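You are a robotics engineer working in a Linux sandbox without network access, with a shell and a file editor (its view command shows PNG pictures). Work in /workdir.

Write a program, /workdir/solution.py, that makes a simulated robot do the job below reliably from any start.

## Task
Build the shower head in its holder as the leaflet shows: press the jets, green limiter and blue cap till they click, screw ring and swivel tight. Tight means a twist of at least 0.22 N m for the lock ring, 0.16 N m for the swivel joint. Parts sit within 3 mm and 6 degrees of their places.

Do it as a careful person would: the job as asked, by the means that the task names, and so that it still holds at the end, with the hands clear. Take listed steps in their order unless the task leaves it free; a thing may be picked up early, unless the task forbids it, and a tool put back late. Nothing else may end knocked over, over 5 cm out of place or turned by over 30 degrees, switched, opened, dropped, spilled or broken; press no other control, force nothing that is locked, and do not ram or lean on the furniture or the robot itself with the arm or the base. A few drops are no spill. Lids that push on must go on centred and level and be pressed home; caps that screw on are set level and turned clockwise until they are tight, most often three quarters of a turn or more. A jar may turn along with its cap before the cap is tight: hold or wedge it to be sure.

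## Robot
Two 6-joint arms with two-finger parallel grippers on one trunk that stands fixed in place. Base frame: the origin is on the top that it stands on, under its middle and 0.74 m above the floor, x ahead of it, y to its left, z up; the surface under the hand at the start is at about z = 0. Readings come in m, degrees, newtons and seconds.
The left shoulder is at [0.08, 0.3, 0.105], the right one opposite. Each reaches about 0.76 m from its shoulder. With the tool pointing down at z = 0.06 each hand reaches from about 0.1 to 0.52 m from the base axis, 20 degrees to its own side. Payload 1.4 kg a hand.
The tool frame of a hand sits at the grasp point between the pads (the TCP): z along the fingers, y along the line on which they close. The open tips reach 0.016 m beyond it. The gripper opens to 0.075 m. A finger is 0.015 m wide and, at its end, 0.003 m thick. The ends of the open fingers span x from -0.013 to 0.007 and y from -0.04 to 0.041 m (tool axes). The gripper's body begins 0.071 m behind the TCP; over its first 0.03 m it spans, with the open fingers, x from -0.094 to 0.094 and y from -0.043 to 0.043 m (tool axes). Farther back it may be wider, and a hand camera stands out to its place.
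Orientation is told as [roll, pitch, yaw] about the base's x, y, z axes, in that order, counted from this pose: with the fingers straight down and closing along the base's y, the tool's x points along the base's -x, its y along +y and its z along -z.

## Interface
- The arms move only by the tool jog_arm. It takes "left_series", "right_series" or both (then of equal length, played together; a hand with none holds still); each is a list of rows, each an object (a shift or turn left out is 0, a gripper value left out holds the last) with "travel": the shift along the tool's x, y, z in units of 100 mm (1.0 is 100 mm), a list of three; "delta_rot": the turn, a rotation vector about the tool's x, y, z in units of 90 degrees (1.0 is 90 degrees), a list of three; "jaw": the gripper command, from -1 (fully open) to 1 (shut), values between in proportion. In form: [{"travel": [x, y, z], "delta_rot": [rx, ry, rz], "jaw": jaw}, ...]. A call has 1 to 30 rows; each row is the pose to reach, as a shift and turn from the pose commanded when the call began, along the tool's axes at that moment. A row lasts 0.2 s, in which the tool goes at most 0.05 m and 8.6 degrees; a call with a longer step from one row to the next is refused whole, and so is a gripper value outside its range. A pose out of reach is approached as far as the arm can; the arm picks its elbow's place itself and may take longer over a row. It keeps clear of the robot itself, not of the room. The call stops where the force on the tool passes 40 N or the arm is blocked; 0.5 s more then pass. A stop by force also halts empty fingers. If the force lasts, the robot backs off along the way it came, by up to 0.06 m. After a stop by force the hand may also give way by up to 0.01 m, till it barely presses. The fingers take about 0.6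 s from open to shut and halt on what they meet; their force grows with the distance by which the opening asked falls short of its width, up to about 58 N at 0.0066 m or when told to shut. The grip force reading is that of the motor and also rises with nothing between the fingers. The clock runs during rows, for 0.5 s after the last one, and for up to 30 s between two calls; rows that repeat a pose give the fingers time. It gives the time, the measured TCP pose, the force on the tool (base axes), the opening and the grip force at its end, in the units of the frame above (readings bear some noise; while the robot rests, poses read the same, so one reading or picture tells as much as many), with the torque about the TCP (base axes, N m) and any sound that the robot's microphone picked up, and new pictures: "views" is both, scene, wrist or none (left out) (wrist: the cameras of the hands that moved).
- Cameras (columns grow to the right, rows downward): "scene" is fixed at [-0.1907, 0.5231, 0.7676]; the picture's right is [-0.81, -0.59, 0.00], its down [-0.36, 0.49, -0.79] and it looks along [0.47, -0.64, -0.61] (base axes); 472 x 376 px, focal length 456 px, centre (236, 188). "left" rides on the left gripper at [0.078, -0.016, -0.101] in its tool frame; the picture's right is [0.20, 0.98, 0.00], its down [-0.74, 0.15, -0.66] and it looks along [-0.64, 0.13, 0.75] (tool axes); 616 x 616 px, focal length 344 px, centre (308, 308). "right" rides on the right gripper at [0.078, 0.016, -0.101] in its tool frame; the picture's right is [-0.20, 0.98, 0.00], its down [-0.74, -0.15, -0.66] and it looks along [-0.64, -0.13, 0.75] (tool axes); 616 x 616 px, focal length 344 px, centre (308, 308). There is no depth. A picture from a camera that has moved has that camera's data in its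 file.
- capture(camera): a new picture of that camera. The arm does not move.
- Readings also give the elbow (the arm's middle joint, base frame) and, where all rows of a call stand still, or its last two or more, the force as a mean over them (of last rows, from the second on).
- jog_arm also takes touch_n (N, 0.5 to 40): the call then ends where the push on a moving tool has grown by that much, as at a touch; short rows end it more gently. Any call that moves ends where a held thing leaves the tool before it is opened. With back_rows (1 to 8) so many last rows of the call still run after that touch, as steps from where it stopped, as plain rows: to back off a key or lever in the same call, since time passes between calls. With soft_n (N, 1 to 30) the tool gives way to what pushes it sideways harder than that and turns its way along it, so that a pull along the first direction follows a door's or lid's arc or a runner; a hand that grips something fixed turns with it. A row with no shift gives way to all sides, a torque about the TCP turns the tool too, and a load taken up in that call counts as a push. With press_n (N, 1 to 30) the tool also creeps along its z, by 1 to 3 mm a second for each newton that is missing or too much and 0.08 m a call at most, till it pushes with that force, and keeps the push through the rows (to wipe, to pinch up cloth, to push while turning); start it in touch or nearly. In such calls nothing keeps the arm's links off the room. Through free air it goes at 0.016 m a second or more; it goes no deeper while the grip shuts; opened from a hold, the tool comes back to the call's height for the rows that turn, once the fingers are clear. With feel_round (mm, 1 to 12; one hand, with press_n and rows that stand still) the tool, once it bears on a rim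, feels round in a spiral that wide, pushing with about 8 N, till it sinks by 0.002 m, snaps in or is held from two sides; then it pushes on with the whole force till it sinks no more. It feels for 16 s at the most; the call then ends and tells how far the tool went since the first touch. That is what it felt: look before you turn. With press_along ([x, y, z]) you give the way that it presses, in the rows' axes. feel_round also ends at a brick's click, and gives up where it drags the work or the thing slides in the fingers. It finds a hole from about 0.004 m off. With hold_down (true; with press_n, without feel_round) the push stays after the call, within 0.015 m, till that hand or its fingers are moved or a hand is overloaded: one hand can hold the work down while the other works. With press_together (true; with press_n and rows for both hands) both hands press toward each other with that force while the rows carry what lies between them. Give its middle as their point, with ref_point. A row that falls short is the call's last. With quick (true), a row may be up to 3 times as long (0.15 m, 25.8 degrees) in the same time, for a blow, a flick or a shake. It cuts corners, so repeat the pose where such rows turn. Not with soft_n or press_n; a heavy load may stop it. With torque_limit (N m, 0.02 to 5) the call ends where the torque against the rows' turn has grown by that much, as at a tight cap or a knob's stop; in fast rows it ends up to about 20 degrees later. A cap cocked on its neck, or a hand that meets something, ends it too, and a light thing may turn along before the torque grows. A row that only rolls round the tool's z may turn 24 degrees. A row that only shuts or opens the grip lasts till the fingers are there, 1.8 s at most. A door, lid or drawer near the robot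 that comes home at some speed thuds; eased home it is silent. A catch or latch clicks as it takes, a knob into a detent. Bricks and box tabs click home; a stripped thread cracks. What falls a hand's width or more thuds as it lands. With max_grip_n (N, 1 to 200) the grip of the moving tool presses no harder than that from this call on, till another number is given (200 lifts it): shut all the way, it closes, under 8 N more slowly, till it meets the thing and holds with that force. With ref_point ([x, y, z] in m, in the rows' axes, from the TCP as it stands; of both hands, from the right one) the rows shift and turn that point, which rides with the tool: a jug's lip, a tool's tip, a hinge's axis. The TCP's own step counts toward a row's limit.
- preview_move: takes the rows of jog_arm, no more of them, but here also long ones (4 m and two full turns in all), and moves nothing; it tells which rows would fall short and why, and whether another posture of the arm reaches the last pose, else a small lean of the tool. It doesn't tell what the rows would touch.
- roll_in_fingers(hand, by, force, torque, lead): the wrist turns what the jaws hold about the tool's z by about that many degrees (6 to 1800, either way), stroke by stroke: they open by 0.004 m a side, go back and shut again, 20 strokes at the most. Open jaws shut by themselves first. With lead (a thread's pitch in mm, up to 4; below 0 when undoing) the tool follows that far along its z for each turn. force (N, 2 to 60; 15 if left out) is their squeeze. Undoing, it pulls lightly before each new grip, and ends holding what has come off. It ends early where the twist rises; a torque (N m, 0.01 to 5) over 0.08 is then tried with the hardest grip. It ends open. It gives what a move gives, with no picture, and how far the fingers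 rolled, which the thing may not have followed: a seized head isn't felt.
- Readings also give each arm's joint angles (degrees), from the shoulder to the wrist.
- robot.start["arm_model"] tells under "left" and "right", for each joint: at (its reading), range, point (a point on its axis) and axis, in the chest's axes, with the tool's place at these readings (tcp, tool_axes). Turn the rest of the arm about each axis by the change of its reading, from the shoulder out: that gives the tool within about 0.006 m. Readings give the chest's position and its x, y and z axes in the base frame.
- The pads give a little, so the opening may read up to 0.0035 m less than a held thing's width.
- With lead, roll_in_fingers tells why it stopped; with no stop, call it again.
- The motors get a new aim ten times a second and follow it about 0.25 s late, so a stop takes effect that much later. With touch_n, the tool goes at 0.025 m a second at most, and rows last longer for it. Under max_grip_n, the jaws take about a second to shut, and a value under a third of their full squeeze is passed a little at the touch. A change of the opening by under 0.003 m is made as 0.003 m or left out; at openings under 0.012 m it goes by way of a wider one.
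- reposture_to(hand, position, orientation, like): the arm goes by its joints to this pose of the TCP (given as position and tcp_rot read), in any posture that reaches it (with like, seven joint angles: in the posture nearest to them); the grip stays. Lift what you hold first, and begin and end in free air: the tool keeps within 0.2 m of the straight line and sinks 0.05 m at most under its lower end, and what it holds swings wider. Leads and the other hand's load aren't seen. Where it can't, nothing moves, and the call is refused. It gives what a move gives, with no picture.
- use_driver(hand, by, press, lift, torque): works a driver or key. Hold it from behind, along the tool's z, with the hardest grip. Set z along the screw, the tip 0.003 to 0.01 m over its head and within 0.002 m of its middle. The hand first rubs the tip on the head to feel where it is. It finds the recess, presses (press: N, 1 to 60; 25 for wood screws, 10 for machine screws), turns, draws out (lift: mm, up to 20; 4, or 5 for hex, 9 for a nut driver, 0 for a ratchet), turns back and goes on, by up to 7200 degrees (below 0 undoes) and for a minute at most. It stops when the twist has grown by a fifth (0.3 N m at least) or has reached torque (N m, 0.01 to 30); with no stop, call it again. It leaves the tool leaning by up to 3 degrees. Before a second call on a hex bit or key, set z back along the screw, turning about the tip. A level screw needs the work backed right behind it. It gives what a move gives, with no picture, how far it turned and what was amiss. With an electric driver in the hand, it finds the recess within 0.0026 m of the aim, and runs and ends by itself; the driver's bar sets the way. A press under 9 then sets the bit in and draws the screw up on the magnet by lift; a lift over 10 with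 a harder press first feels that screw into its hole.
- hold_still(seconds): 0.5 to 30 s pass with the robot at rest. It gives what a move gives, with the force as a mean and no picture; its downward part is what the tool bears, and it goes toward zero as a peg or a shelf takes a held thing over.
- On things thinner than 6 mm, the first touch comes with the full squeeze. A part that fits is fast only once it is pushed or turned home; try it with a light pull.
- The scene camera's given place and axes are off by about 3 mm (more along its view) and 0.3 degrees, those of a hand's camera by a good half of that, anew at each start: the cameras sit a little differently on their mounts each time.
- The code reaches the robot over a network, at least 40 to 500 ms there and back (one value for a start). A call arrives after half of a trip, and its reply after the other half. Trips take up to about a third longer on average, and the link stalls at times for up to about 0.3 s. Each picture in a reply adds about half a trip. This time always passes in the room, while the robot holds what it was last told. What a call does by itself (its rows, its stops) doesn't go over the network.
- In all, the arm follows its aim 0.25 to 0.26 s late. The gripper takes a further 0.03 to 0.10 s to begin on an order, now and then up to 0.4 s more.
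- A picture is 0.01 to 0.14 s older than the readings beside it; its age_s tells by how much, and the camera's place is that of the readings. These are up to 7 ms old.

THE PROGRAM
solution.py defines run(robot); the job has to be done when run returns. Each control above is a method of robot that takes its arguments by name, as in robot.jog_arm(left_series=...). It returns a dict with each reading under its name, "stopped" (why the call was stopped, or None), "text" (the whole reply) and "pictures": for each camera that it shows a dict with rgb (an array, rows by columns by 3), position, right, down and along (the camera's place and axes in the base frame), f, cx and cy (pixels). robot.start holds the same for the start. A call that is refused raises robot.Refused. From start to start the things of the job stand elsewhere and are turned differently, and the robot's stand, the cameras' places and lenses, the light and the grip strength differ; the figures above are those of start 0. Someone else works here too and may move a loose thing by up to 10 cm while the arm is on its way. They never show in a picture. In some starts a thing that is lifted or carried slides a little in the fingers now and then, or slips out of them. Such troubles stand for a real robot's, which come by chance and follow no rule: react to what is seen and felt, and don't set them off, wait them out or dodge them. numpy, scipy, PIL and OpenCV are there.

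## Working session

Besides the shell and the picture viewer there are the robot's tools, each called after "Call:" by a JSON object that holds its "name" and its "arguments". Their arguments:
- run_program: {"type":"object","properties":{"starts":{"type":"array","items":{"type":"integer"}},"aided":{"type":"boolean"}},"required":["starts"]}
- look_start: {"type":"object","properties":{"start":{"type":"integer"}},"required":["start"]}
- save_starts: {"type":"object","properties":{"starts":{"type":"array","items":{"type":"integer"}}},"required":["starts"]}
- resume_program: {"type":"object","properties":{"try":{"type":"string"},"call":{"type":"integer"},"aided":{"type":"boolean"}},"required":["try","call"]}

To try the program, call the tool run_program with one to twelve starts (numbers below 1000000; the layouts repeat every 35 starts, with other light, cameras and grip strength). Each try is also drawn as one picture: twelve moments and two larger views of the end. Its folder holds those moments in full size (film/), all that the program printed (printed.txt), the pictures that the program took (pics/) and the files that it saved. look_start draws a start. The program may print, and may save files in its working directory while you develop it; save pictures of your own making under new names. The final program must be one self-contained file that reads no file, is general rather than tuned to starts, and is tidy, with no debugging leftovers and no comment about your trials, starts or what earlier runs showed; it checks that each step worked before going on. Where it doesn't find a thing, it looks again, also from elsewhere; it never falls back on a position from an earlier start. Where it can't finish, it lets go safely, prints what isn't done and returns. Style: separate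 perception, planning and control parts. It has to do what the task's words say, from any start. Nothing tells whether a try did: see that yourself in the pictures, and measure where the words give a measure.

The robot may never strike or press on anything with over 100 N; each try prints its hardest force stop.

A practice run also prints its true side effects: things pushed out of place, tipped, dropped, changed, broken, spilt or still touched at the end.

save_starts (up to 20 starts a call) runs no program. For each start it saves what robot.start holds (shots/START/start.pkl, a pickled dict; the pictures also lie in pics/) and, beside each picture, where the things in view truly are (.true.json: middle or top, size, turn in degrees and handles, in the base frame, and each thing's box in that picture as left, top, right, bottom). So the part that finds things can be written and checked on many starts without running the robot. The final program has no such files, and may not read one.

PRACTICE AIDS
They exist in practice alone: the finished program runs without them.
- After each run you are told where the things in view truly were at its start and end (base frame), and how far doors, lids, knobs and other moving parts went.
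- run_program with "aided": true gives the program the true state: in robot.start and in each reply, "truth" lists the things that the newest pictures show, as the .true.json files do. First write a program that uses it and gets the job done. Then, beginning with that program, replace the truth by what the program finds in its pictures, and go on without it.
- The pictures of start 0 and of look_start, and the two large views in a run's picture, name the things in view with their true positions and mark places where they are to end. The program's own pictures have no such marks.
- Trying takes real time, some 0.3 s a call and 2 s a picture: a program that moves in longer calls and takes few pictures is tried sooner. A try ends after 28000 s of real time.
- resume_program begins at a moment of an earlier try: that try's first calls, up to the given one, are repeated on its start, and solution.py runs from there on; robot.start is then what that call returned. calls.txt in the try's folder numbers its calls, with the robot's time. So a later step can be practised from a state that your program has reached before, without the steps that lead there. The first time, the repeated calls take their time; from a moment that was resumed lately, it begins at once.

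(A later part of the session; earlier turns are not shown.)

View /workdir/tmp/a.png

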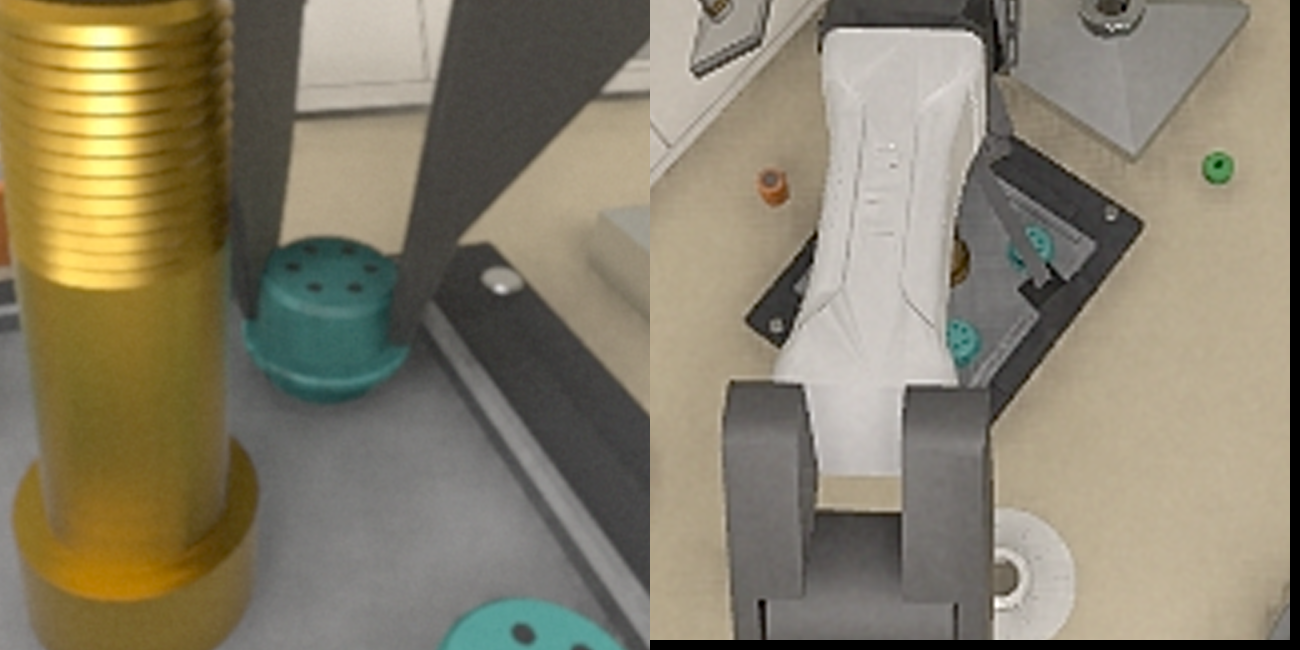

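```bash
cd /workdir; wc -l src/*.py dev/*; cat src/a_geometry.py src/b_models.py
```

```text
    194 src/a_geometry.py
    215 src/b_models.py
    181 src/c_vision.py
    111 src/d_calibration.py
    179 src/e_detect.py
    110 src/e_scene.py
    134 src/f_space.py
    267 src/g_plan.py
    169 src/h_arm.py
    174 src/i_hand.py
    233 src/j_fit.py
    185 src/k_job.py
      0 dev/__pycache__
      5 dev/build.sh
     83 dev/ctl.py
     25 dev/det_test.py
     54 dev/dims.py
      5 dev/ed.py
     34 dev/errfit.py
     41 dev/finger_fit.py
     15 dev/hand_view.py
     57 dev/harness.py
     48 dev/holder_fit.py
     38 dev/kin.py
      1 dev/last.sh
     58 dev/lib.py
     18 dev/mont.py
     19 dev/pnp_all.py
     19 dev/stiff.py
      2 dev/stub.sh
      3 dev/sum.sh
     86 dev/trace.py
    156 dev/vis.py
     12 dev/zoom.py
   2931 total
"""Builds the shower head in its holder, in the order that the leaflet shows.

The file has four parts: geometry and models, perception, planning, control.
Lengths are in metres, joint angles in degrees, poses are 4 x 4 matrices.
"""
import itertools
import math
import re
from collections import namedtuple

import cv2
import numpy as np
from scipy.spatial import ConvexHull

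MM = 1e-3
X, Y, UP = np.eye(3)


class Trouble(Exception):
    """A step did not work out."""


class Missing(Trouble):
    """A part is no longer where it was."""

    def __init__(self, thing, how):
        super().__init__(f"the {thing.kind.name} {how}")
        self.thing = thing


# =============================================================================
# Geometry
# =============================================================================

def length(vector):
    return float(np.linalg.norm(vector))


def unit(vector):
    return np.asarray(vector, float) / max(length(vector), 1e-12)


def angle_between(one, other):
    return math.degrees(math.acos(np.clip(unit(one) @ unit(other), -1, 1)))


def bearing(vector):
    return math.degrees(math.atan2(vector[1], vector[0]))


def wrapped(degrees, period=360.0):
    return (degrees + period / 2) % period - period / 2


def frame(turn=np.eye(3), place=(0, 0, 0)):
    pose = np.eye(4)
    pose[:3, :3], pose[:3, 3] = turn, place
    return pose


def shift(vector):
    return frame(place=vector)


def about(axis, degrees, through=(0, 0, 0)):
    """The turn about a line."""
    turn = cv2.Rodrigues(unit(axis) * math.radians(degrees))[0]
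    return frame(turn, through - turn @ through)


def stance(place, yaw):
    return shift(place) @ about(UP, yaw)


def inverse(pose):
    return frame(pose[:3, :3].T, -pose[:3, :3].T @ pose[:3, 3])


def carry(pose, points):
    return np.asarray(points) @ pose[:3, :3].T + pose[:3, 3]


def twist(six):
    """The pose given by a shift and a rotation vector."""
    return frame(cv2.Rodrigues(np.array(six[3:], float))[0], six[:3])


def untwist(pose):
    return np.r_[pose[:3, 3], cv2.Rodrigues(pose[:3, :3])[0].ravel()]


def turning(one, other, through=(0, 0, 0)):
    """The shortest turn that takes one direction into the other."""
    axis = np.cross(one, other)
    return about(axis if length(axis) > 1e-9 else X, angle_between(one, other), through)


def between(one, other, share):
    return one @ twist(untwist(inverse(one) @ other) * share)


POINTING_DOWN = frame(np.diag([-1.0, 1.0, -1.0]))


def hand_turn(yaw, lean):
    """Fingers down, then leant forward about the line on which they close."""
    return about(UP, yaw) @ about(Y, -lean) @ POINTING_DOWN


def pose_from_reading(position, angles):
    roll, pitch, yaw = angles
    return shift(position) @ about(UP, yaw) @ about(Y, pitch) @ about(X, roll) @ POINTING_DOWN


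def reading_from_pose(pose):
    turn = (pose @ POINTING_DOWN)[:3, :3]
    angles = math.atan2(turn[2, 1], turn[2, 2]), -math.asin(np.clip(turn[2, 0], -1, 1)), bearing(turn[:, 0])
    return pose[:3, 3].tolist(), [math.degrees(angles[0]), math.degrees(angles[1]), angles[2]]


class Linkage:
    """The ideal six-joint arm that the robot's readings stand for."""

    LOW = np.array([-120.0, -88, 2, -88, 2, -118])
    HIGH = np.array([120.0, 118, 175, 88, 178, 118])
    SHOULDER, UPPER, FORE, CRANK, WRIST, HAND, ASIDE = 0.02, 0.264, 0.2523, 13.76, 0.0764, 0.1639, 0.044

    def __init__(self, side):
        self.side, self.sign = side, 1 if side == "right" else -1
        self.root = np.array([0.06, -0.3 * self.sign, 0.105])

    def chain(self, joints):
        """A point on each joint's axis, the axes, and the tool's pose."""
        swing, upper, fore, wrist, tilt, roll = np.radians(joints)
        out = np.array([math.cos(swing), self.sign * math.sin(swing), 0])
        across = np.array([-out[1], out[0], 0])

        def along(angle):
            return out * math.sin(angle) + UP * math.cos(angle)

        pitch = upper + fore + wrist
        shoulder = self.root + self.SHOULDER * out
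        elbow = shoulder + self.UPPER * along(upper)
        knuckle = elbow + self.FORE * along(upper + fore - math.radians(self.CRANK))
        centre = knuckle + self.WRIST * along(pitch)
        hinge = along(pitch + math.pi / 2)
        tilt, roll = self.sign * (tilt - math.pi / 2), self.sign * roll
        z = along(pitch) * math.cos(tilt) - across * math.sin(tilt)
        side = across * math.cos(tilt) + along(pitch) * math.sin(tilt)
        x = hinge * math.cos(roll) + side * math.sin(roll)
        y = side * math.cos(roll) - hinge * math.sin(roll)
        points = np.array([self.root, shoulder, elbow, knuckle, centre, centre])
        axes = np.array([self.sign * UP, across, across, across, self.sign * hinge, self.sign * z])
        return points, axes, frame(np.array([x, y, z]).T, centre + self.HAND * z + self.ASIDE * x)

    def pose(self, joints):
        return self.chain(joints)[2]

    def wrist_reach(self, joints):
        """How far out from the stand's axis the wrist is."""
        slopes = np.sin(np.radians(np.cumsum(joints[1:4]) - (0, self.CRANK, 0)))
        return self.SHOULDER + slopes @ (self.UPPER, self.FORE, self.WRIST)

    def jacobian(self, joints, point):
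        """How a point of the hand shifts and turns for a radian of each joint."""
        points, axes, _ = self.chain(joints)
        return np.hstack([np.cross(axes, point - points), axes]).T

    def solve(self, pose):
        """The joints for a tool pose, or None if it is too far."""
        x, y, z = pose[:3, :3].T
        centre = pose[:3, 3] - self.HAND * z - self.ASIDE * x - self.root
        swing = math.atan2(centre[1], centre[0])
        out = np.array([math.cos(swing), math.sin(swing), 0])
        tilt = math.asin(min(1, max(-1, z[0] * out[1] - z[1] * out[0])))
        pitch = math.atan2(z @ out, z[2]) % math.tau
        hinge = out * math.cos(pitch) - UP * math.sin(pitch)
        roll = math.atan2(-(y @ hinge), x @ hinge)
        far = centre @ out - self.SHOULDER - self.WRIST * math.sin(pitch)
        high = centre[2] - self.WRIST * math.cos(pitch)
        cosine = (far ** 2 + high ** 2 - self.UPPER ** 2 - self.FORE ** 2) / (2 * self.UPPER * self.FORE)
        if abs(cosine) > 1:
            return None
        bend = math.acos(cosine)
        upper = math.atan2(far, high) - math.atan2(self.FORE * math.sin(bend), self.UPPER + self.FORE * cosine)
        fore = bend + math.radians(self.CRANK)
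        return np.degrees([self.sign * swing, upper, fore, pitch - upper - fore,
                           math.pi / 2 + self.sign * tilt, self.sign * roll])

    def room(self, joints):
        """Degrees to the nearest joint limit or to the stretched elbow."""
        if joints is None:
            return -math.inf
        return min((joints - self.LOW).min(), (self.HIGH - joints).min(), (joints[2] - self.CRANK) / 4)
# =============================================================================
# Models: the shapes of the holder, the parts and the fingers (given in mm)
# =============================================================================

# Points on edges, each with the edge's direction and the way out of the surface.
# contrast: +1 if the outside is brighter, -1 if darker, 0 if it can be either.
# rim: the point counts only where it lies on the body's outline.
Edges = namedtuple("Edges", "points tangents outwards contrast rim")


def edges_at(points, tangents, outwards, contrast, rim):
    count = len(points)
    return Edges(points * MM, np.broadcast_to(tangents, (count, 3)), np.broadcast_to(outwards, (count, 3)),
                 np.full(count, contrast), np.full(count, rim))


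def joined(edge_sets):
    return Edges(*map(np.concatenate, zip(*edge_sets)))


def spokes(angles):
    return np.c_[np.cos(angles), np.sin(angles), np.zeros(len(angles))]


def circle(radius, height, centre=(0, 0), contrast=0, rim=False):
    count = 8 * round(1 + radius / 4)
    out = spokes((np.arange(count) + 0.5) * math.tau / count)
    return edges_at(out * radius + (*centre, height), np.cross(UP, out), out, contrast, rim)


def line(start, end, outward, contrast=0, rim=False, count=24):
    start, way = np.array(start, float), np.subtract(end, start)
    shares = np.linspace(0.07, 0.93, count)[:, None]
    return edges_at(start + shares * way, unit(way), np.array(outward, float), contrast, rim)


def corners(half_x, half_y, height):
    return np.array([(half_x, half_y, height), (-half_x, half_y, height),
                     (-half_x, -half_y, height), (half_x, -half_y, height)], float)


def rectangle(half_x, half_y, height, contrast=0, rim=False):
    ends = corners(half_x, half_y, height)
    return joined(line(a, b, np.cross(unit(b - a), UP), contrast, rim) for a, b in zip(ends, np.roll(ends, -1, 0)))


def convex(*points):
    """The half-spaces (normals, limits) of the convex solid around some sets of points."""
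    planes = np.unique(ConvexHull(np.vstack(points)).equations.round(7), axis=0)
    return planes[:, :3], -planes[:, 3] * MM


def cone(low, high, sides=24):
    """The solid between two polygons, each given as (distance to its sides, height).
    A flat one gets upright sides too, which keep it from growing wide with a margin."""
    out = spokes((np.arange(sides) + 0.5) * math.tau / sides) / math.cos(math.pi / sides)
    solids = [convex(out * low[0] + UP * low[1], out * high[0] + UP * high[1])]
    if abs(high[0] - low[0]) > high[1] - low[1]:
        widest = max(low[0], high[0])
        solids.append(cone((widest, low[1]), (widest, high[1]), sides))
    return tuple(map(np.concatenate, zip(*solids)))


def block(half_x, half_y, bottom, top, centre=(0, 0)):
    return convex(corners(half_x, half_y, bottom) + (*centre, 0), corners(half_x, half_y, top) + (*centre, 0))


def blocked(solids, eye, points, margin=0.0):
    """Whether one of the solids lies on the way from the eye to each point."""
    hidden = np.zeros(len(points), bool)
    for normals, limits in solids:
        slack, rate = limits + margin - points @ normals.T, (eye - points) @ normals.T
        share = slack / np.where(np.abs(rate) < 1e-12, 1e-12, rate)
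        hidden |= np.where(rate < 0, share, 0).max(1).clip(0) < np.where(rate >= 0, share, 1).min(1).clip(max=1)
    return hidden


class Body:
    """A shape as a camera sees it: fixed edges, a turned profile, and solids that hide things."""

    def __init__(self, edges=(), solids=(), profile=()):
        self.profile = np.array(profile, float).reshape(-1, 2)
        self.flanks = [(a, b) for a, b in zip(self.profile, self.profile[1:]) if b[1] > a[1]]
        self.edges = joined([*edges, *(circle(r, z, rim=True) for r, z in self.profile)])
        self.solids = [*solids, *(cone(a * (0.99, 1), b * (0.99, 1)) for a, b in self.flanks)]

    def outline(self, eye):
        """The edges with the limbs of the round flanks, seen from a point in the body's frame."""
        found = [self.edges]
        for low, high in self.flanks:
            slope = (high[0] - low[0]) / (high[1] - low[1])
            cosine = (low[0] + slope * (eye[2] / MM - low[1])) / max(length(eye[:2]) / MM, 1e-6)
            count = round((high[1] - low[1]) / 1.6)
            if abs(cosine) < 0.98 and count > 1:
                for out in spokes(math.atan2(eye[1], eye[0]) + math.acos(cosine) * np.array([1, -1])):
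                    found.append(line(out * low[0] + UP * low[1], out * high[0] + UP * high[1], out, 0, True, count))
        return joined(found)


BASE_EDGES = [rectangle(73.7, 89.7, 10.5, 1, rim=True), *(circle(4, 13.4, at[:2], -1) for at in corners(55, 82, 0))]
PLATE_EDGES = [rectangle(60, 60, 20, -1), circle(13.85, 20), *(circle(9.76, 20, at[:2], 1) for at in corners(34, 34, 0))]
STEM_EDGES = [circle(6.3, 94), circle(9.15, 94)]
STEM_PROFILE = [(13.7, 20), (13.7, 33.6), (9.9, 33.6), (9.9, 93)]
HOLDER_SOLIDS = [block(73.7, 89.7, 0, 10.5), block(60, 60, 10.5, 20), block(72, 40, 10.5, 17), block(40, 72, 10.5, 17)]

HOLDER = Body(BASE_EDGES + PLATE_EDGES + STEM_EDGES, HOLDER_SOLIDS, STEM_PROFILE)
PLATE = Body(PLATE_EDGES + STEM_EDGES, HOLDER_SOLIDS, STEM_PROFILE)
STEM = Body(STEM_EDGES, HOLDER_SOLIDS, STEM_PROFILE)
HOLDER_HULL = [*HOLDER_SOLIDS, cone((13.7, 20), (13.7, 33.6), 8), cone((10, 33.6), (10, 94), 12)]

# The holder is bolted to the bench, and its x points to the leaflet and the wall behind that.
BENCH_LOW, BENCH_HIGH = np.array([-0.44, -0.67]), np.array([0.38, 0.66])
WALLS = [block(100, 1500, 0, 1500, (500, 0)), block(1500, 100, 0, 1500, (0, -780))]


def leaflet_body():
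    """The sheet on its wedge; it faces along -x."""
    low, high, half = np.array([-96, 0, 5]), np.array([52, 0, 261]), 210 * Y
    slant = unit(high - low)
    edges = [line(low - half, low + half, -slant, -1, count=40), line(high - half, high + half, slant, -1, count=40),
             line(low - half, high - half, -Y, -1), line(low + half, high + half, Y, -1)]
    sheet = [low - half, low + half, high - half, high + half]
    return Body(edges, [convex(sheet, corners(96, 209.5, 0), corners(1, 209.5, 259) + 56 * X)])


LEAFLET = leaflet_body()


def finger_point(side, width, finger, x, out, z):
    """A point of a finger (+1 or -1), counted outward from its inner face, in the tool's frame."""
    return np.array([x, finger * (1 if side == "right" else -1) * (width / MM / 2 + out), z])


FINGER_LINES = {
    1: [((6.2, 2.6, 16.7), (6.05, 7.4, -9.5), 1), ((6.05, 7.7, -11.3), (5.6, 24.9, -51.4), 1),
        ((-7.4, -0.35, 11.9), (-44, 2.1, -27.4), -1), ((-6, 0.1, 14.2), (5.1, 0.1, 14.7), -1)],
    -1: [((5.6, 2.7, 16.45), (5.8, 6.9, -8.3), 1), ((5.9, 6.4, -8.9), (6.3, 21.9, -47.2), 1),
         ((-7.2, -0.45, 14.3), (-44, 1.5, -27.7), -1), ((-6, 0.05, 16), (5.1, 0.1, 16.2), -1)]}
FINGER_PIECES = [
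    [(6, 0, 16.3), (-6, 0, 16.3), (6, 2.8, 16.3), (6, 7.4, -10), (6, 0, -10), (-29, 0, -10)],
    [(6, 7.4, -10), (6, 0, -10), (-29, 0, -10), (6, 26, -52), (6, 26, -69), (6, 0, -69), (-84, 2, -69)]]


def fingers_body(side, width):
    return Body([line(finger_point(side, width, finger, *start), finger_point(side, width, finger, *end),
                      finger_point(side, 0, finger, 0, out, 0), 1, count=8 + round(abs(end[2] - start[2]) / 3))
                 for finger, lines in FINGER_LINES.items() for start, end, out in lines])


def shell_body():
    eaves, neck = corners(60, 60, 15.5), corners(12.5, 12.5, 37)
    ridges = [line(low, high, unit(np.cross(low, UP))) for low, high in zip(eaves, neck)]
    return Body([circle(10.65, 47.8), circle(18.7, 47.8), rectangle(60, 60, 15.5), rectangle(60, 60, 0, rim=True), *ridges],
                [block(59.8, 59.8, 0, 15.5), cone((59.8, 15.5), (12.3, 37), 4)], [(18.9, 35), (18.9, 47.3)])


class Kind:
    """A sort of part. Its frame is at the middle of its foot. It is gripped on a round band of the
    given radius, with the fingertips no lower than the given height."""

    def __init__(self, name, colour, body, grip_radius, tip_height, hull=None, lying_tilt=None, chrome=False):
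        self.name, self.colour, self.body, self.chrome = name, colour, body, chrome
        self.grip_width, self.tip_height = 2 * grip_radius * MM, tip_height * MM
        self.cloud = body.edges.points[ConvexHull(body.edges.points).vertices]
        self.height, self.radius = self.cloud[:, 2].max(), np.hypot(*self.cloud[:, :2].T).max()
        self.middle = UP * self.height / 2
        self.hull = hull or [cone((self.radius / MM, 0), (self.radius / MM, self.height / MM), 12)]
        self.rests = [self.resting(tilt) for tilt in (0, lying_tilt) if tilt is not None]
        self.square = not len(body.profile) or self.radius > 1.2 * body.profile[:, 0].max() * MM

    def resting(self, tilt):
        """Its pose on the bench with its middle over the origin and its top tipped toward x."""
        tipped = about(Y, tilt) @ shift(-self.middle)
        return shift(-UP * carry(tipped, self.cloud)[:, 2].min()) @ tipped


JET = Kind("jet", "teal", Body(profile=[(8.9, 0), (9.5, 0.7), (9.5, 7), (13.1, 7), (13.5, 7.4), (13.5, 8.6), (13.1, 9),
                                        (11, 9), (11, 19), (10.2, 19.8)]), 11, 12)
SPREADER = Kind("spreader", "pale", Body([circle(10.7, 14, contrast=1), circle(16, 14), circle(16, 3.3)],
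                                         profile=[(40, 0), (40, 2.8), (16, 3.3), (16, 14)]), 16, 5.5,
                hull=[cone((40, 0), (40, 3), 12), cone((16, 3), (16, 14), 12)])
SHELL = Kind("shell", "pale", shell_body(), 19, 38,
             hull=[*shell_body().solids[:2], cone((19, 35), (19, 47.8), 12)], chrome=True)
RING = Kind("lock ring", "brass", Body([circle(10.7, 12)], profile=[(17.7, 0), (18.2, 0.7), (18.2, 11.3), (17.7, 12)]),
            18, 4.5)
LIMITER = Kind("limiter", "green", Body([circle(2.75, 16, contrast=1)],
                                        profile=[(5.4, 0), (6, 0.8), (6, 6.7), (8.7, 6.7), (8.7, 15), (7.7, 16)]), 8.7, 9.3)
SWIVEL = Kind("swivel", "pale", Body([circle(11, 0), circle(8.1, 54), circle(15.6, 0), circle(14.4, 54)],
                                     profile=[(16, 0.4), (16, 23.7), (14, 24), (13, 28), (12.4, 32.5), (9.5, 38), (9.5, 40),
                                              (14.9, 40.5), (14.9, 53.5)]), 15, 39.5, lying_tilt=92, chrome=True)
FILTER = Kind("filter", "orange", Body([circle(5.35, 21)], profile=[(7.1, 0), (7.7, 1), (7.7, 20), (6.9, 21)]), 7.7, 13)
CAP = Kind("cap", "blue", Body(profile=[(17.9, 0), (18, 17), (17.6, 17.7)]), 18, 6)
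KINDS = [JET, SPREADER, SHELL, RING, LIMITER, SWIVEL, FILTER, CAP]


# The steps of the leaflet. Heights are those of the part's foot over the bench: at mouth it meets the rim
# that it has to pass, it drops freely down to free, and it is fast at home. guide is what it is lined up with.
# fixing is "rest", "snap" or "screw"; twist is what a screwed part must bear, in N m.
Step = namedtuple("Step", "kind spot mouth free home fixing twist guide")


def leaflet_step(kind, mouth, free, home, fixing, twist=0.0, guide=(STEM, 0), spot=(0, 0, 0)):
    return Step(kind, np.array(spot) * MM, mouth * MM, free * MM, home * MM, fixing, twist,
                (guide[0], shift(UP * guide[1] * MM)))


STEPS = [*(leaflet_step(JET, 20, 14, 13, "snap", guide=(PLATE, 0), spot=spot) for spot in corners(34, 34, 0)),
         leaflet_step(SPREADER, 94, 33.6, 33.6, "rest"),
         leaflet_step(SHELL, 59, 20.3, 20.3, "rest"),
         leaflet_step(RING, 94, 73.5, 68, "screw", 0.22),
         leaflet_step(LIMITER, 94, 89, 88, "snap"),
         leaflet_step(SWIVEL, 104, 89, 84, "screw", 0.16, guide=(LIMITER.body, 88)),
         leaflet_step(FILTER, 138, 126.5, 126.5, "rest", guide=(SWIVEL.body, 84)),
         leaflet_step(CAP, 138, 134.3, 133.3, "snap", guide=(SWIVEL.body, 84))]
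PITCH = 2 * MMwc: dev/__pycache__: Is a directory
```

```bash
cd /workdir; cat src/f_space.py src/g_plan.py
```

```text
# =============================================================================
# Planning: free space and routes through it
# =============================================================================

def row_of_balls(start, end, radius, count):
    return np.c_[np.linspace(start, end, count), np.full(count, radius)]


FINGER_BALLS = np.vstack([
    row_of_balls((4, 1.5, 14.5), (4, 5.5, -10), 2, 5), row_of_balls((-4.5, 1.5, 14.5), (-27, 2, -10), 2, 6),
    row_of_balls((3, 8, -17), (2, 22, -52), 4, 5), row_of_balls((-32, 3, -18), (-86, 10, -68), 4, 9),
    row_of_balls((-12, 5, -20), (-40, 14, -58), 6, 4), row_of_balls((0, 20, -66), (-84, 20, -70), 8, 5)])
PALM_BALLS = np.vstack([
    *(row_of_balls((x, -34, -81), (x, 34, -81), 14, 4) for x in (-6, -31, -57, -83)),
    row_of_balls((-44, 0, -105), (-44, 0, -165), 36, 3), row_of_balls((0, 4, -122), (62, 13, -114), 16, 4),
    [(84, 16, -108, 20)]])
STAND_BALLS = np.vstack([row_of_balls((0, 0, 0), (-60, 0, 600), 42, 16), [(0, 0, 10, 58)],
                         *(row_of_balls((x, y - 90, 0), (x, y + 90, 0), 16, 8) for x in (38, 82) for y in (-300, 300))]) * MM


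def hand_balls(side, width, load):
    """Balls (x, y, z, radius) in the tool's frame that fill a hand and what it holds."""
    parts = [PALM_BALLS * (1, 1 if side == "right" else -1, 1, 1) * MM]
    parts += [(FINGER_BALLS + (0, width / MM / 2, 0, 0)) * (1, finger, 1, 1) * MM for finger in (1, -1)]
    if load:
        parts.append(np.c_[carry(load.pose, load.kind.cloud), np.full(len(load.kind.cloud), 1 * MM)])
    return np.vstack(parts)


def arm_balls(calibration, joints, hand):
    """The balls of an arm in the world: of its hand and wrist, its links, and its stand and upper arm."""
    linkage = calibration.linkage
    points, axes, tool = linkage.chain(joints + calibration.errors(joints))
    root, shoulder, elbow, knuckle, centre, _ = points
    outer = np.vstack([np.c_[carry(tool @ calibration.tool, hand[:, :3]), hand[:, 3]],
                       (*(centre - axes[4] * linkage.sign * 0.05), 0.042)])
    links = np.c_[elbow + np.linspace(-0.2, 1, 7)[:, None] * (knuckle - elbow), np.full(7, 0.05)]
    inner = np.vstack([np.c_[root + np.outer((-0.09, -0.04, 0.01), UP), np.full(3, 0.068)],
                       np.c_[shoulder + np.outer((0.25, 0.4, 0.55, 0.7), elbow - shoulder), np.full(4, 0.05)]])
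    return [np.c_[carry(calibration.stand, balls[:, :3]), balls[:, 3]] for balls in (outer, links, inner)]


def gap_between(balls, others):
    squares = (balls[:, :3] ** 2).sum(1)[:, None] + (others[:, :3] ** 2).sum(1)
    return (np.sqrt(np.abs(squares - 2 * balls[:, :3] @ others[:, :3].T)) - balls[:, 3:] - others[:, 3]).min()


class Space:
    """What an arm has to keep clear of: the table, convex solids, and balls."""

    def __init__(self, things, balls):
        normals, limits = [UP[None]], [np.zeros(1)]
        for solids, pose in things:
            for own_normals, own_limits in solids:
                normals.append(own_normals @ pose[:3, :3].T)
                limits.append(own_limits + normals[-1] @ pose[:3, 3])
        self.firsts = np.cumsum([0] + [len(each) for each in limits[:-1]])
        self.normals, self.limits, self.balls = np.vstack(normals), np.concatenate(limits), balls

    def distances(self, points):
        """How far each point is from each solid, at least; the table comes first."""
        return np.maximum.reduceat(self.normals @ points.T - self.limits[:, None], self.firsts)

    def gaps(self, balls):
        """The least distance from these balls to the table, and to everything else."""
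        to_solids = (self.distances(balls[:, :3]) - balls[:, 3]).min(1)
        return to_solids[0], min(to_solids[1:].min(initial=1), gap_between(balls, self.balls))


class Router:
    """Finds routes in joint space for one arm with a given opening and load."""

    REACH = np.array([0.45, 0.45, 0.4, 0.25, 0.18, 0.12]) * math.pi / 180

    def __init__(self, calibration, space, width, load=None):
        self.calibration, self.space = calibration, space
        self.hand = hand_balls(calibration.linkage.side, width, load)
        self.random = np.random.default_rng(0)

    def gaps(self, joints):
        """The arm's distance from the bench, and from everything else. The wrist must not cross the stand's axis."""
        outer, links, inner = arm_balls(self.calibration, joints, self.hand)
        to_table, to_others = self.space.gaps(np.vstack([outer, links]))
        to_axis = self.calibration.linkage.wrist_reach(joints) - 0.03
        return np.array([to_table, min(to_others, gap_between(outer, inner) - 0.012, to_axis)])

    def span(self, one, other):
        return np.linalg.norm((other - one) * self.REACH, axis=-1)

    def route(self, start, goal, margins):
        """Joint positions from start to goal; the margins narrow toward an end that is tighter."""
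        ends = [(joints, self.gaps(joints) - 2 * MM) for joints in (start, goal)]

        def spare(joints):
            needed = np.min([margins, *(gaps + 0.15 * self.span(end, joints) for end, gaps in ends)], axis=0)
            return (self.gaps(joints) - needed).min()

        def free(one, other):
            done, whole = 0.0, self.span(one, other)
            while done < whole:
                left = spare(one + (other - one) * done / whole)
                if left < 0:
                    return False
                done += max(left * 0.7, 6 * MM)
            return True

        if free(start, goal):
            return [goal]
        trees = [[[start]], [[goal]]]
        low, high = Linkage.LOW + (5, 30, 30, 60, 30, 5), Linkage.HIGH - (5, 30, 25, 3, 30, 5)
        for attempt in range(900):
            near = start + (goal - start) * self.random.uniform()
            spread = np.array([8, 14, 14, 14, 8, 12]) * (0.5 + attempt / 60)
            via = np.clip(near + self.random.normal(size=6) * np.minimum(spread, 50), low, high)
            if spare(via) < 0:
                continue
            joins = []
            for tree in trees:
                nearest = sorted(tree, key=lambda branch: len(branch) * 0.04 + self.span(branch[-1], via))[:2]
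                joins.append(next((branch for branch in nearest if free(branch[-1], via)), None))
                if joins[-1]:
                    tree.append(joins[-1] + [via])
            if all(joins):
                return self.shortened(joins[0] + [via] + joins[1][::-1], free)[1:]
        raise Trouble("no free route for the arm")

    @staticmethod
    def shortened(points, free):
        for share, index in itertools.product((1, 0.5, 0.5, 0.3), range(1, len(points) - 1)):
            before, point, after = points[index - 1:index + 2]
            moved = point + ((before + after) / 2 - point) * share
            if free(before, moved) and free(moved, after):
                points[index] = moved
        return points
# =============================================================================
# Planning: views, grasps and places to set things down
# =============================================================================

OPEN = 0.075
HOVER = 0.05
TIPS = np.array([0, 0, 0.0163])
DRAWN_IN = np.array([0.0, -38, 104, 84, 90, 0])

# A way to take a part: the tool's pose, the tilt between the tool and the part's axis, and how easy it is.
Grasp = namedtuple("Grasp", "arm thing tool tilt ease")
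# A way to put a part in: its yaw, how far it can be turned clockwise from there, and how easy that is.
Entry = namedtuple("Entry", "yaw stroke ease")


def holding(kind, tilt):
    """A part's pose in the frame of a tool that holds it, tilted from its axis about the closing line."""
    angle = math.radians(tilt)
    height = kind.tip_height + (6 * abs(math.cos(angle)) + 5.5 * abs(math.sin(angle))) * MM
    return inverse(shift(UP * height) @ hand_turn(0, tilt) @ shift((0, 0, -10 * MM)))


def pressing(kind, tilt):
    """A part's pose in the frame of a tool whose shut fingertips are just over its top."""
    corner = -math.copysign(min(abs(tilt), 5), tilt) * MM
    return inverse(shift(UP * (kind.height + 4 * MM)) @ hand_turn(0, tilt) @ shift((corner, 0, -TIPS[2])))


def tilt_cost(tilt):
    return abs(tilt - 5) / 8 + (tilt / 14) ** 2


def opening_for(kind):
    return min(OPEN, kind.grip_width + 0.022)


def spins(pose):
    """The pose turned about the part's own axis in all the ways that keep its y axis level."""
    if abs(pose[2, 2]) > 0.9:
        return [pose @ about(UP, spin) for spin in range(0, 360, 12)]
    level = math.degrees(math.atan2(pose[2, 1], pose[2, 0]))
    return [pose @ about(UP, level + spin) for spin in (0, 180)]


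def tilt_of(pose):
    return angle_between(pose[:3, 2], UP)


class Planner:
    TILTS = (10, 0, 20, -10, 30, -20, 38, -30, 45)

    def __init__(self, scene, arms):
        self.scene, self.arms = scene, arms
        self.random = np.random.default_rng(0)

    def robot_balls(self, arm=None):
        """The balls of the robot, but for those of the given arm."""
        return np.vstack([STAND_BALLS, *(balls for other in self.arms if other is not arm
                                         for balls in other.balls(other.joints))])

    def in_the_way(self, arm, joints):
        """The balls of the robot that may show in the pictures of an arm's camera."""
        return np.vstack([self.robot_balls(arm), *arm.balls(joints)[1:]])

    def space(self, balls, without=None):
        loose = [(thing.kind.hull, thing.pose) for thing in self.scene.loose if thing is not without]
        return Space(self.scene.fixtures() + loose, balls)

    def router(self, arm, width, load=None, without=None):
        """A router for an arm; the other one is drawn in before this one moves."""
        others = [balls for other in self.arms if other is not arm for balls in other.balls(other.parking)]
        return Router(arm.calibration, self.space(np.vstack([STAND_BALLS, *others]), without), width, load)

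    # ---- views

    def view(self, router, point, distance, yaw, lean, gaps=(0.07, 0.04)):
        """Joints from which the camera looks at a point past the fingers, near a wished yaw and lean; or None."""
        calibration, linkage = router.calibration, router.calibration.linkage
        back = shift(-calibration.mount[:3, 3] - distance * unit((-0.36, -0.05 * linkage.sign, 1)))
        wishes = sorted(itertools.product(range(-100, 101, 20), range(-20, 61, 10)),
                        key=lambda wish: abs(wish[0] - yaw) / 3 + abs(wish[1] - lean))
        for yaw, lean in wishes:
            joints = calibration.solve(shift(point) @ hand_turn(bearing(point - linkage.root) + yaw, lean) @ back)
            if linkage.room(joints) > 3 and (router.gaps(joints) > gaps).all():
                return joints
        return None

    def search_view(self, wanted, favoured):
        """The arm and the joints that show most of the wanted cells of the bench."""
        best = 0.0, None, None
        aims = self.scene.cells[self.random.choice(wanted.size, 14, p=wanted.ravel() / wanted.sum())]
        for arm in self.arms:
            router, frame_of_view = self.router(arm, OPEN), arm.field_of_view(OPEN)
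            for point in aims:
                joints = self.view(router, point, self.random.uniform(0.26, 0.4), self.random.uniform(-70, 70), 10)
                if joints is not None:
                    camera, balls = arm.calibration.camera(joints), self.in_the_way(arm, joints)
                    gain = wanted[self.scene.cells_shown(frame_of_view, camera, balls)].sum()
                    best = max(best, (gain if arm is favoured else 0.4 * gain, arm, joints), key=lambda entry: entry[0])
        return best[1:]

    def vantage(self, arm, tool, body, pose, shunned=()):
        """Joints near a tool pose from which the camera shows a body well, past what the hand holds; or None."""
        router, picture = self.router(arm, arm.width, arm.load), arm.field_of_view(arm.width)
        screens = [screen for screen in self.scene.screens() if screen[0] is not body and not (
            screen[0] is HOLDER and body in (PLATE, STEM))]
        best, highest = None, 0.0
        for aside, rise in ((0, 0), (0, 0.03), (0.03, 0), (0.055, 0.01), (0.08, 0.025), (0.11, 0.05)):
            for out in spokes(np.arange(8 if aside else 1) * math.tau / 8):
                moved = shift(aside * out + rise * UP) @ tool
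                joints = arm.calibration.solve(moved)
                if arm.linkage.room(joints) < 2 or (router.gaps(joints) < (0.015, 0.008)).any() or any(
                        router.span(joints, other) < 0.03 for other in shunned):
                    continue
                back = inverse(arm.calibration.camera(joints))
                held = [(arm.load.kind.body, moved @ arm.load.pose)] if arm.load else []
                count = Trace(picture, body, back @ pose, [(screen, back @ at) for screen, at in screens + held]).count
                score = math.sqrt(count) * (1 - 2.5 * (aside + rise))
                if score > highest:
                    best, highest = joints, score
        return best

    def parking(self, arm):
        router = self.router(arm, OPEN)
        choices = [DRAWN_IN + (swing, 0, 0, 0, 0, 0) for swing in (-30, -15, 0, 15, 30)]
        return max(choices, key=lambda joints: min(router.gaps(joints)[1], 0.035))

    # ---- grasps

    @staticmethod
    def ease(router, tool, rises, least_gap=3 * MM):
        """How easy a tool pose is for an arm, with the way up from it; -inf if it can't be had."""
        calibration = router.calibration
        joints = [calibration.solve(shift(UP * rise) @ tool) for rise in (0, *rises)]
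        room = min(map(calibration.linkage.room, joints))
        if room < 1.5:
            return -math.inf
        gaps = np.array([router.gaps(each) for each in joints])
        if gaps[0, 0] < 1.5 * MM or gaps[:, 1].min() < least_gap:
            return -math.inf
        return (min(gaps[1:, 1].min(), 0.014) / MM + min(gaps[1, 0], 0.018) / MM / 2 + min(room, 10) / 2
                - abs(joints[0][5]) / 30 - abs(joints[0][4] - 90) / 15 - 14 * calibration.linkage.wrist_reach(joints[0]) ** 2)

    @staticmethod
    def blindness(router, tool, point, rise):
        """What it costs if something stands between the camera and a point, at a tool pose or over it."""
        eye = (tool @ router.calibration.mount)[:3, 3]
        sight = np.vstack([np.linspace(eye + UP * up, point + UP * up / 4, 14)[:-3] for up in (0, rise)])
        return 10 * (router.space.distances(sight)[1:].min() < 4 * MM)

    def grasps(self, arm, thing, tilt, router=None):
        """The ways for an arm to take a part at this tilt, easiest first."""
        router, found = router or self.router(arm, opening_for(thing.kind), without=thing), []
        for pose in spins(thing.pose):
            tool = pose @ inverse(holding(thing.kind, tilt))
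            ease = self.ease(router, tool, (0.01, HOVER)) if tool[2, 2] < -0.4 else -math.inf
            if ease > -math.inf:
                found.append(Grasp(arm, thing, tool, tilt, ease - self.blindness(router, tool, thing.place, HOVER)))
        return sorted(found, key=lambda grasp: -grasp.ease)

    def hover_height(self, step):
        """How high a part's foot is held over its place before it goes in."""
        tops = [part.pose[2, 3] + part.kind.height for part in self.scene.built]
        return (step.mouth if step.spot.any() else max([94 * MM, *tops])) + 0.022

    def entry(self, arm, step, held, router=None, rise=None):
        """The easiest way to put a held part in from so high, or None."""
        router = router or self.router(arm, step.kind.grip_width + 0.016)
        spot, rise = carry(self.scene.holder, step.spot) + UP * step.home, rise or self.hover_height(step) - step.home
        yaws = bearing(self.scene.holder[:, 0]) + np.arange(0, 360, 90 if step.kind.square else 10)
        tools = [stance(spot, yaw) @ inverse(held) for yaw in yaws]
        eases = np.array([self.ease(router, tool, (0.01, rise), 0.3 * MM) for tool in tools])
        if step.spot.any():
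            eases -= [self.blindness(router, tool, spot + step.kind.middle, rise) for tool in tools]
        entries = []
        for count in range(3, 13) if step.fixing == "screw" else (0,):
            worst = np.min([np.roll(eases, back) for back in range(count + 1)], axis=0)
            entries.append(Entry(yaws[worst.argmax()], count * 10, worst.max() + count * 0.8))
        best = max(entries, key=lambda entry: entry.ease)
        return best if best.ease > -math.inf else None

    def direct_grasp(self, arm, thing, step):
        """The best grasp with which the arm can both take the part and put it in, or None."""
        if not thing.upright:
            return None
        taking = self.router(arm, opening_for(thing.kind), without=thing)
        putting = self.router(arm, thing.kind.grip_width + 0.016, without=thing)
        found = []
        for tilt in self.TILTS:
            for grasp in self.grasps(arm, thing, tilt, taking)[:6 if thing.kind.square else 1]:
                entry = self.entry(arm, step, inverse(grasp.tool) @ thing.pose, putting)
                if entry:
                    found.append(grasp._replace(ease=grasp.ease + entry.ease - tilt_cost(tilt)))
        return max(found, key=lambda grasp: grasp.ease, default=None)

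    def best_hold(self, arm, step, hold, width):
        """The best way to come at a part that is in its place: its pose in the tool's frame, and the entry."""
        router = self.router(arm, width)
        found = [(tilt, self.entry(arm, step, hold(step.kind, tilt), router, 0.035)) for tilt in self.TILTS]
        found = [(tilt, entry) for tilt, entry in found if entry]
        if not found:
            raise Trouble(f"the {step.kind.name} can't be reached in its place")
        tilt, entry = max(found, key=lambda each: each[1].ease - tilt_cost(each[0]))
        return hold(step.kind, tilt), entry

    # ---- setting down

    def free_spots(self, thing, builder):
        """Spots of the bench with room for a part, the handiest for the building arm first."""
        spots = self.scene.cells.reshape(*self.scene.unseen.shape, 3)[::2, ::2].reshape(-1, 3)
        space = self.space(STAND_BALLS, thing)
        points = spots + UP * 0.008
        room = space.distances(points)[1:].min(0)
        room = np.minimum(room, (np.linalg.norm(points[:, None] - space.balls[:, :3], axis=2) - space.balls[:, 3]).min(1))
        room -= thing.kind.radius
        reach = np.linalg.norm((spots - builder.linkage.root)[:, :2], axis=1)
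        cost = np.abs(reach - 0.3) + 0.25 * np.linalg.norm(spots - thing.place, axis=1) - 4 * np.minimum(room, 0.07)
        usable = (room > 0.015) & self.scene.over_bench(spots, 0.1) & (reach > 0.17) & (reach < 0.56)
        return spots[usable][np.argsort(cost[usable])]

    def set_down(self, arm, thing, held, rest, builder, handy):
        """A resting pose in which the arm can leave a part that it holds so, and which is handy; or None."""
        router, tried = self.router(arm, opening_for(thing.kind), without=thing), 0
        for spot in self.free_spots(thing, builder):
            facing = bearing(spot - arm.linkage.root)
            poses = [stance(spot, facing + yaw) @ spun for yaw in range(0, 360, 20)
                     for spun in (spins(rest) if abs(rest[2, 2]) < 0.9 else [rest])]
            eases = np.array([self.ease(router, pose @ inverse(held), (0.01, HOVER), 8 * MM) for pose in poses])
            for index in np.argsort(-eases)[:1 if abs(rest[2, 2]) > 0.9 else 6]:
                if eases[index] > -math.inf:
                    tried += 1
                    if handy(Thing(thing.kind, poses[index]), thing):
                        return poses[index]
            if tried > 25:
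                break
        return None

    def handy_for(self, builder, step):
        """A test of whether the building arm gets on with a part that rests so."""
        def handy(thing, former):
            router = self.router(builder, opening_for(thing.kind), without=former)
            tilts = self.TILTS if thing.upright else self.tilts_between(thing.pose, np.eye(4))
            return any(self.grasps(builder, thing, tilt, router)
                       and (not thing.upright or self.entry(builder, step, holding(thing.kind, tilt))) for tilt in tilts)
        return handy

    def tilts_between(self, one, other):
        """The tilts of a grasp that may serve for two resting poses."""
        if max(tilt_of(one), tilt_of(other)) < 20:
            return self.TILTS
        low, high = sorted((tilt_of(one), tilt_of(other)))
        return [sign * tilt for tilt in np.linspace(high - 52, low + 52, 3 if high - low > 45 else 7) for sign in (1, -1)]

    def relay(self, builder, thing, step):
        """A grasp and a resting pose that bring a part nearer to being put in, or None."""
        handy = self.handy_for(builder, step)
        for rest, arm in itertools.product(thing.kind.rests, sorted(self.arms, key=lambda arm: arm is not builder)):
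            if abs(tilt_of(rest) - tilt_of(thing.pose)) > 110:
                continue
            router = self.router(arm, opening_for(thing.kind), without=thing)
            grasps = [grasp for tilt in self.tilts_between(thing.pose, rest)
                      for grasp in self.grasps(arm, thing, tilt, router)[:1]]
            for grasp in sorted(grasps, key=lambda grasp: angle_between(grasp.tool[:3, 2], -UP) / 5 - grasp.ease)[:4]:
                pose = self.set_down(arm, thing, holding(thing.kind, grasp.tilt), rest, builder, handy)
                if pose is not None:
                    return grasp, rest
        return None
```

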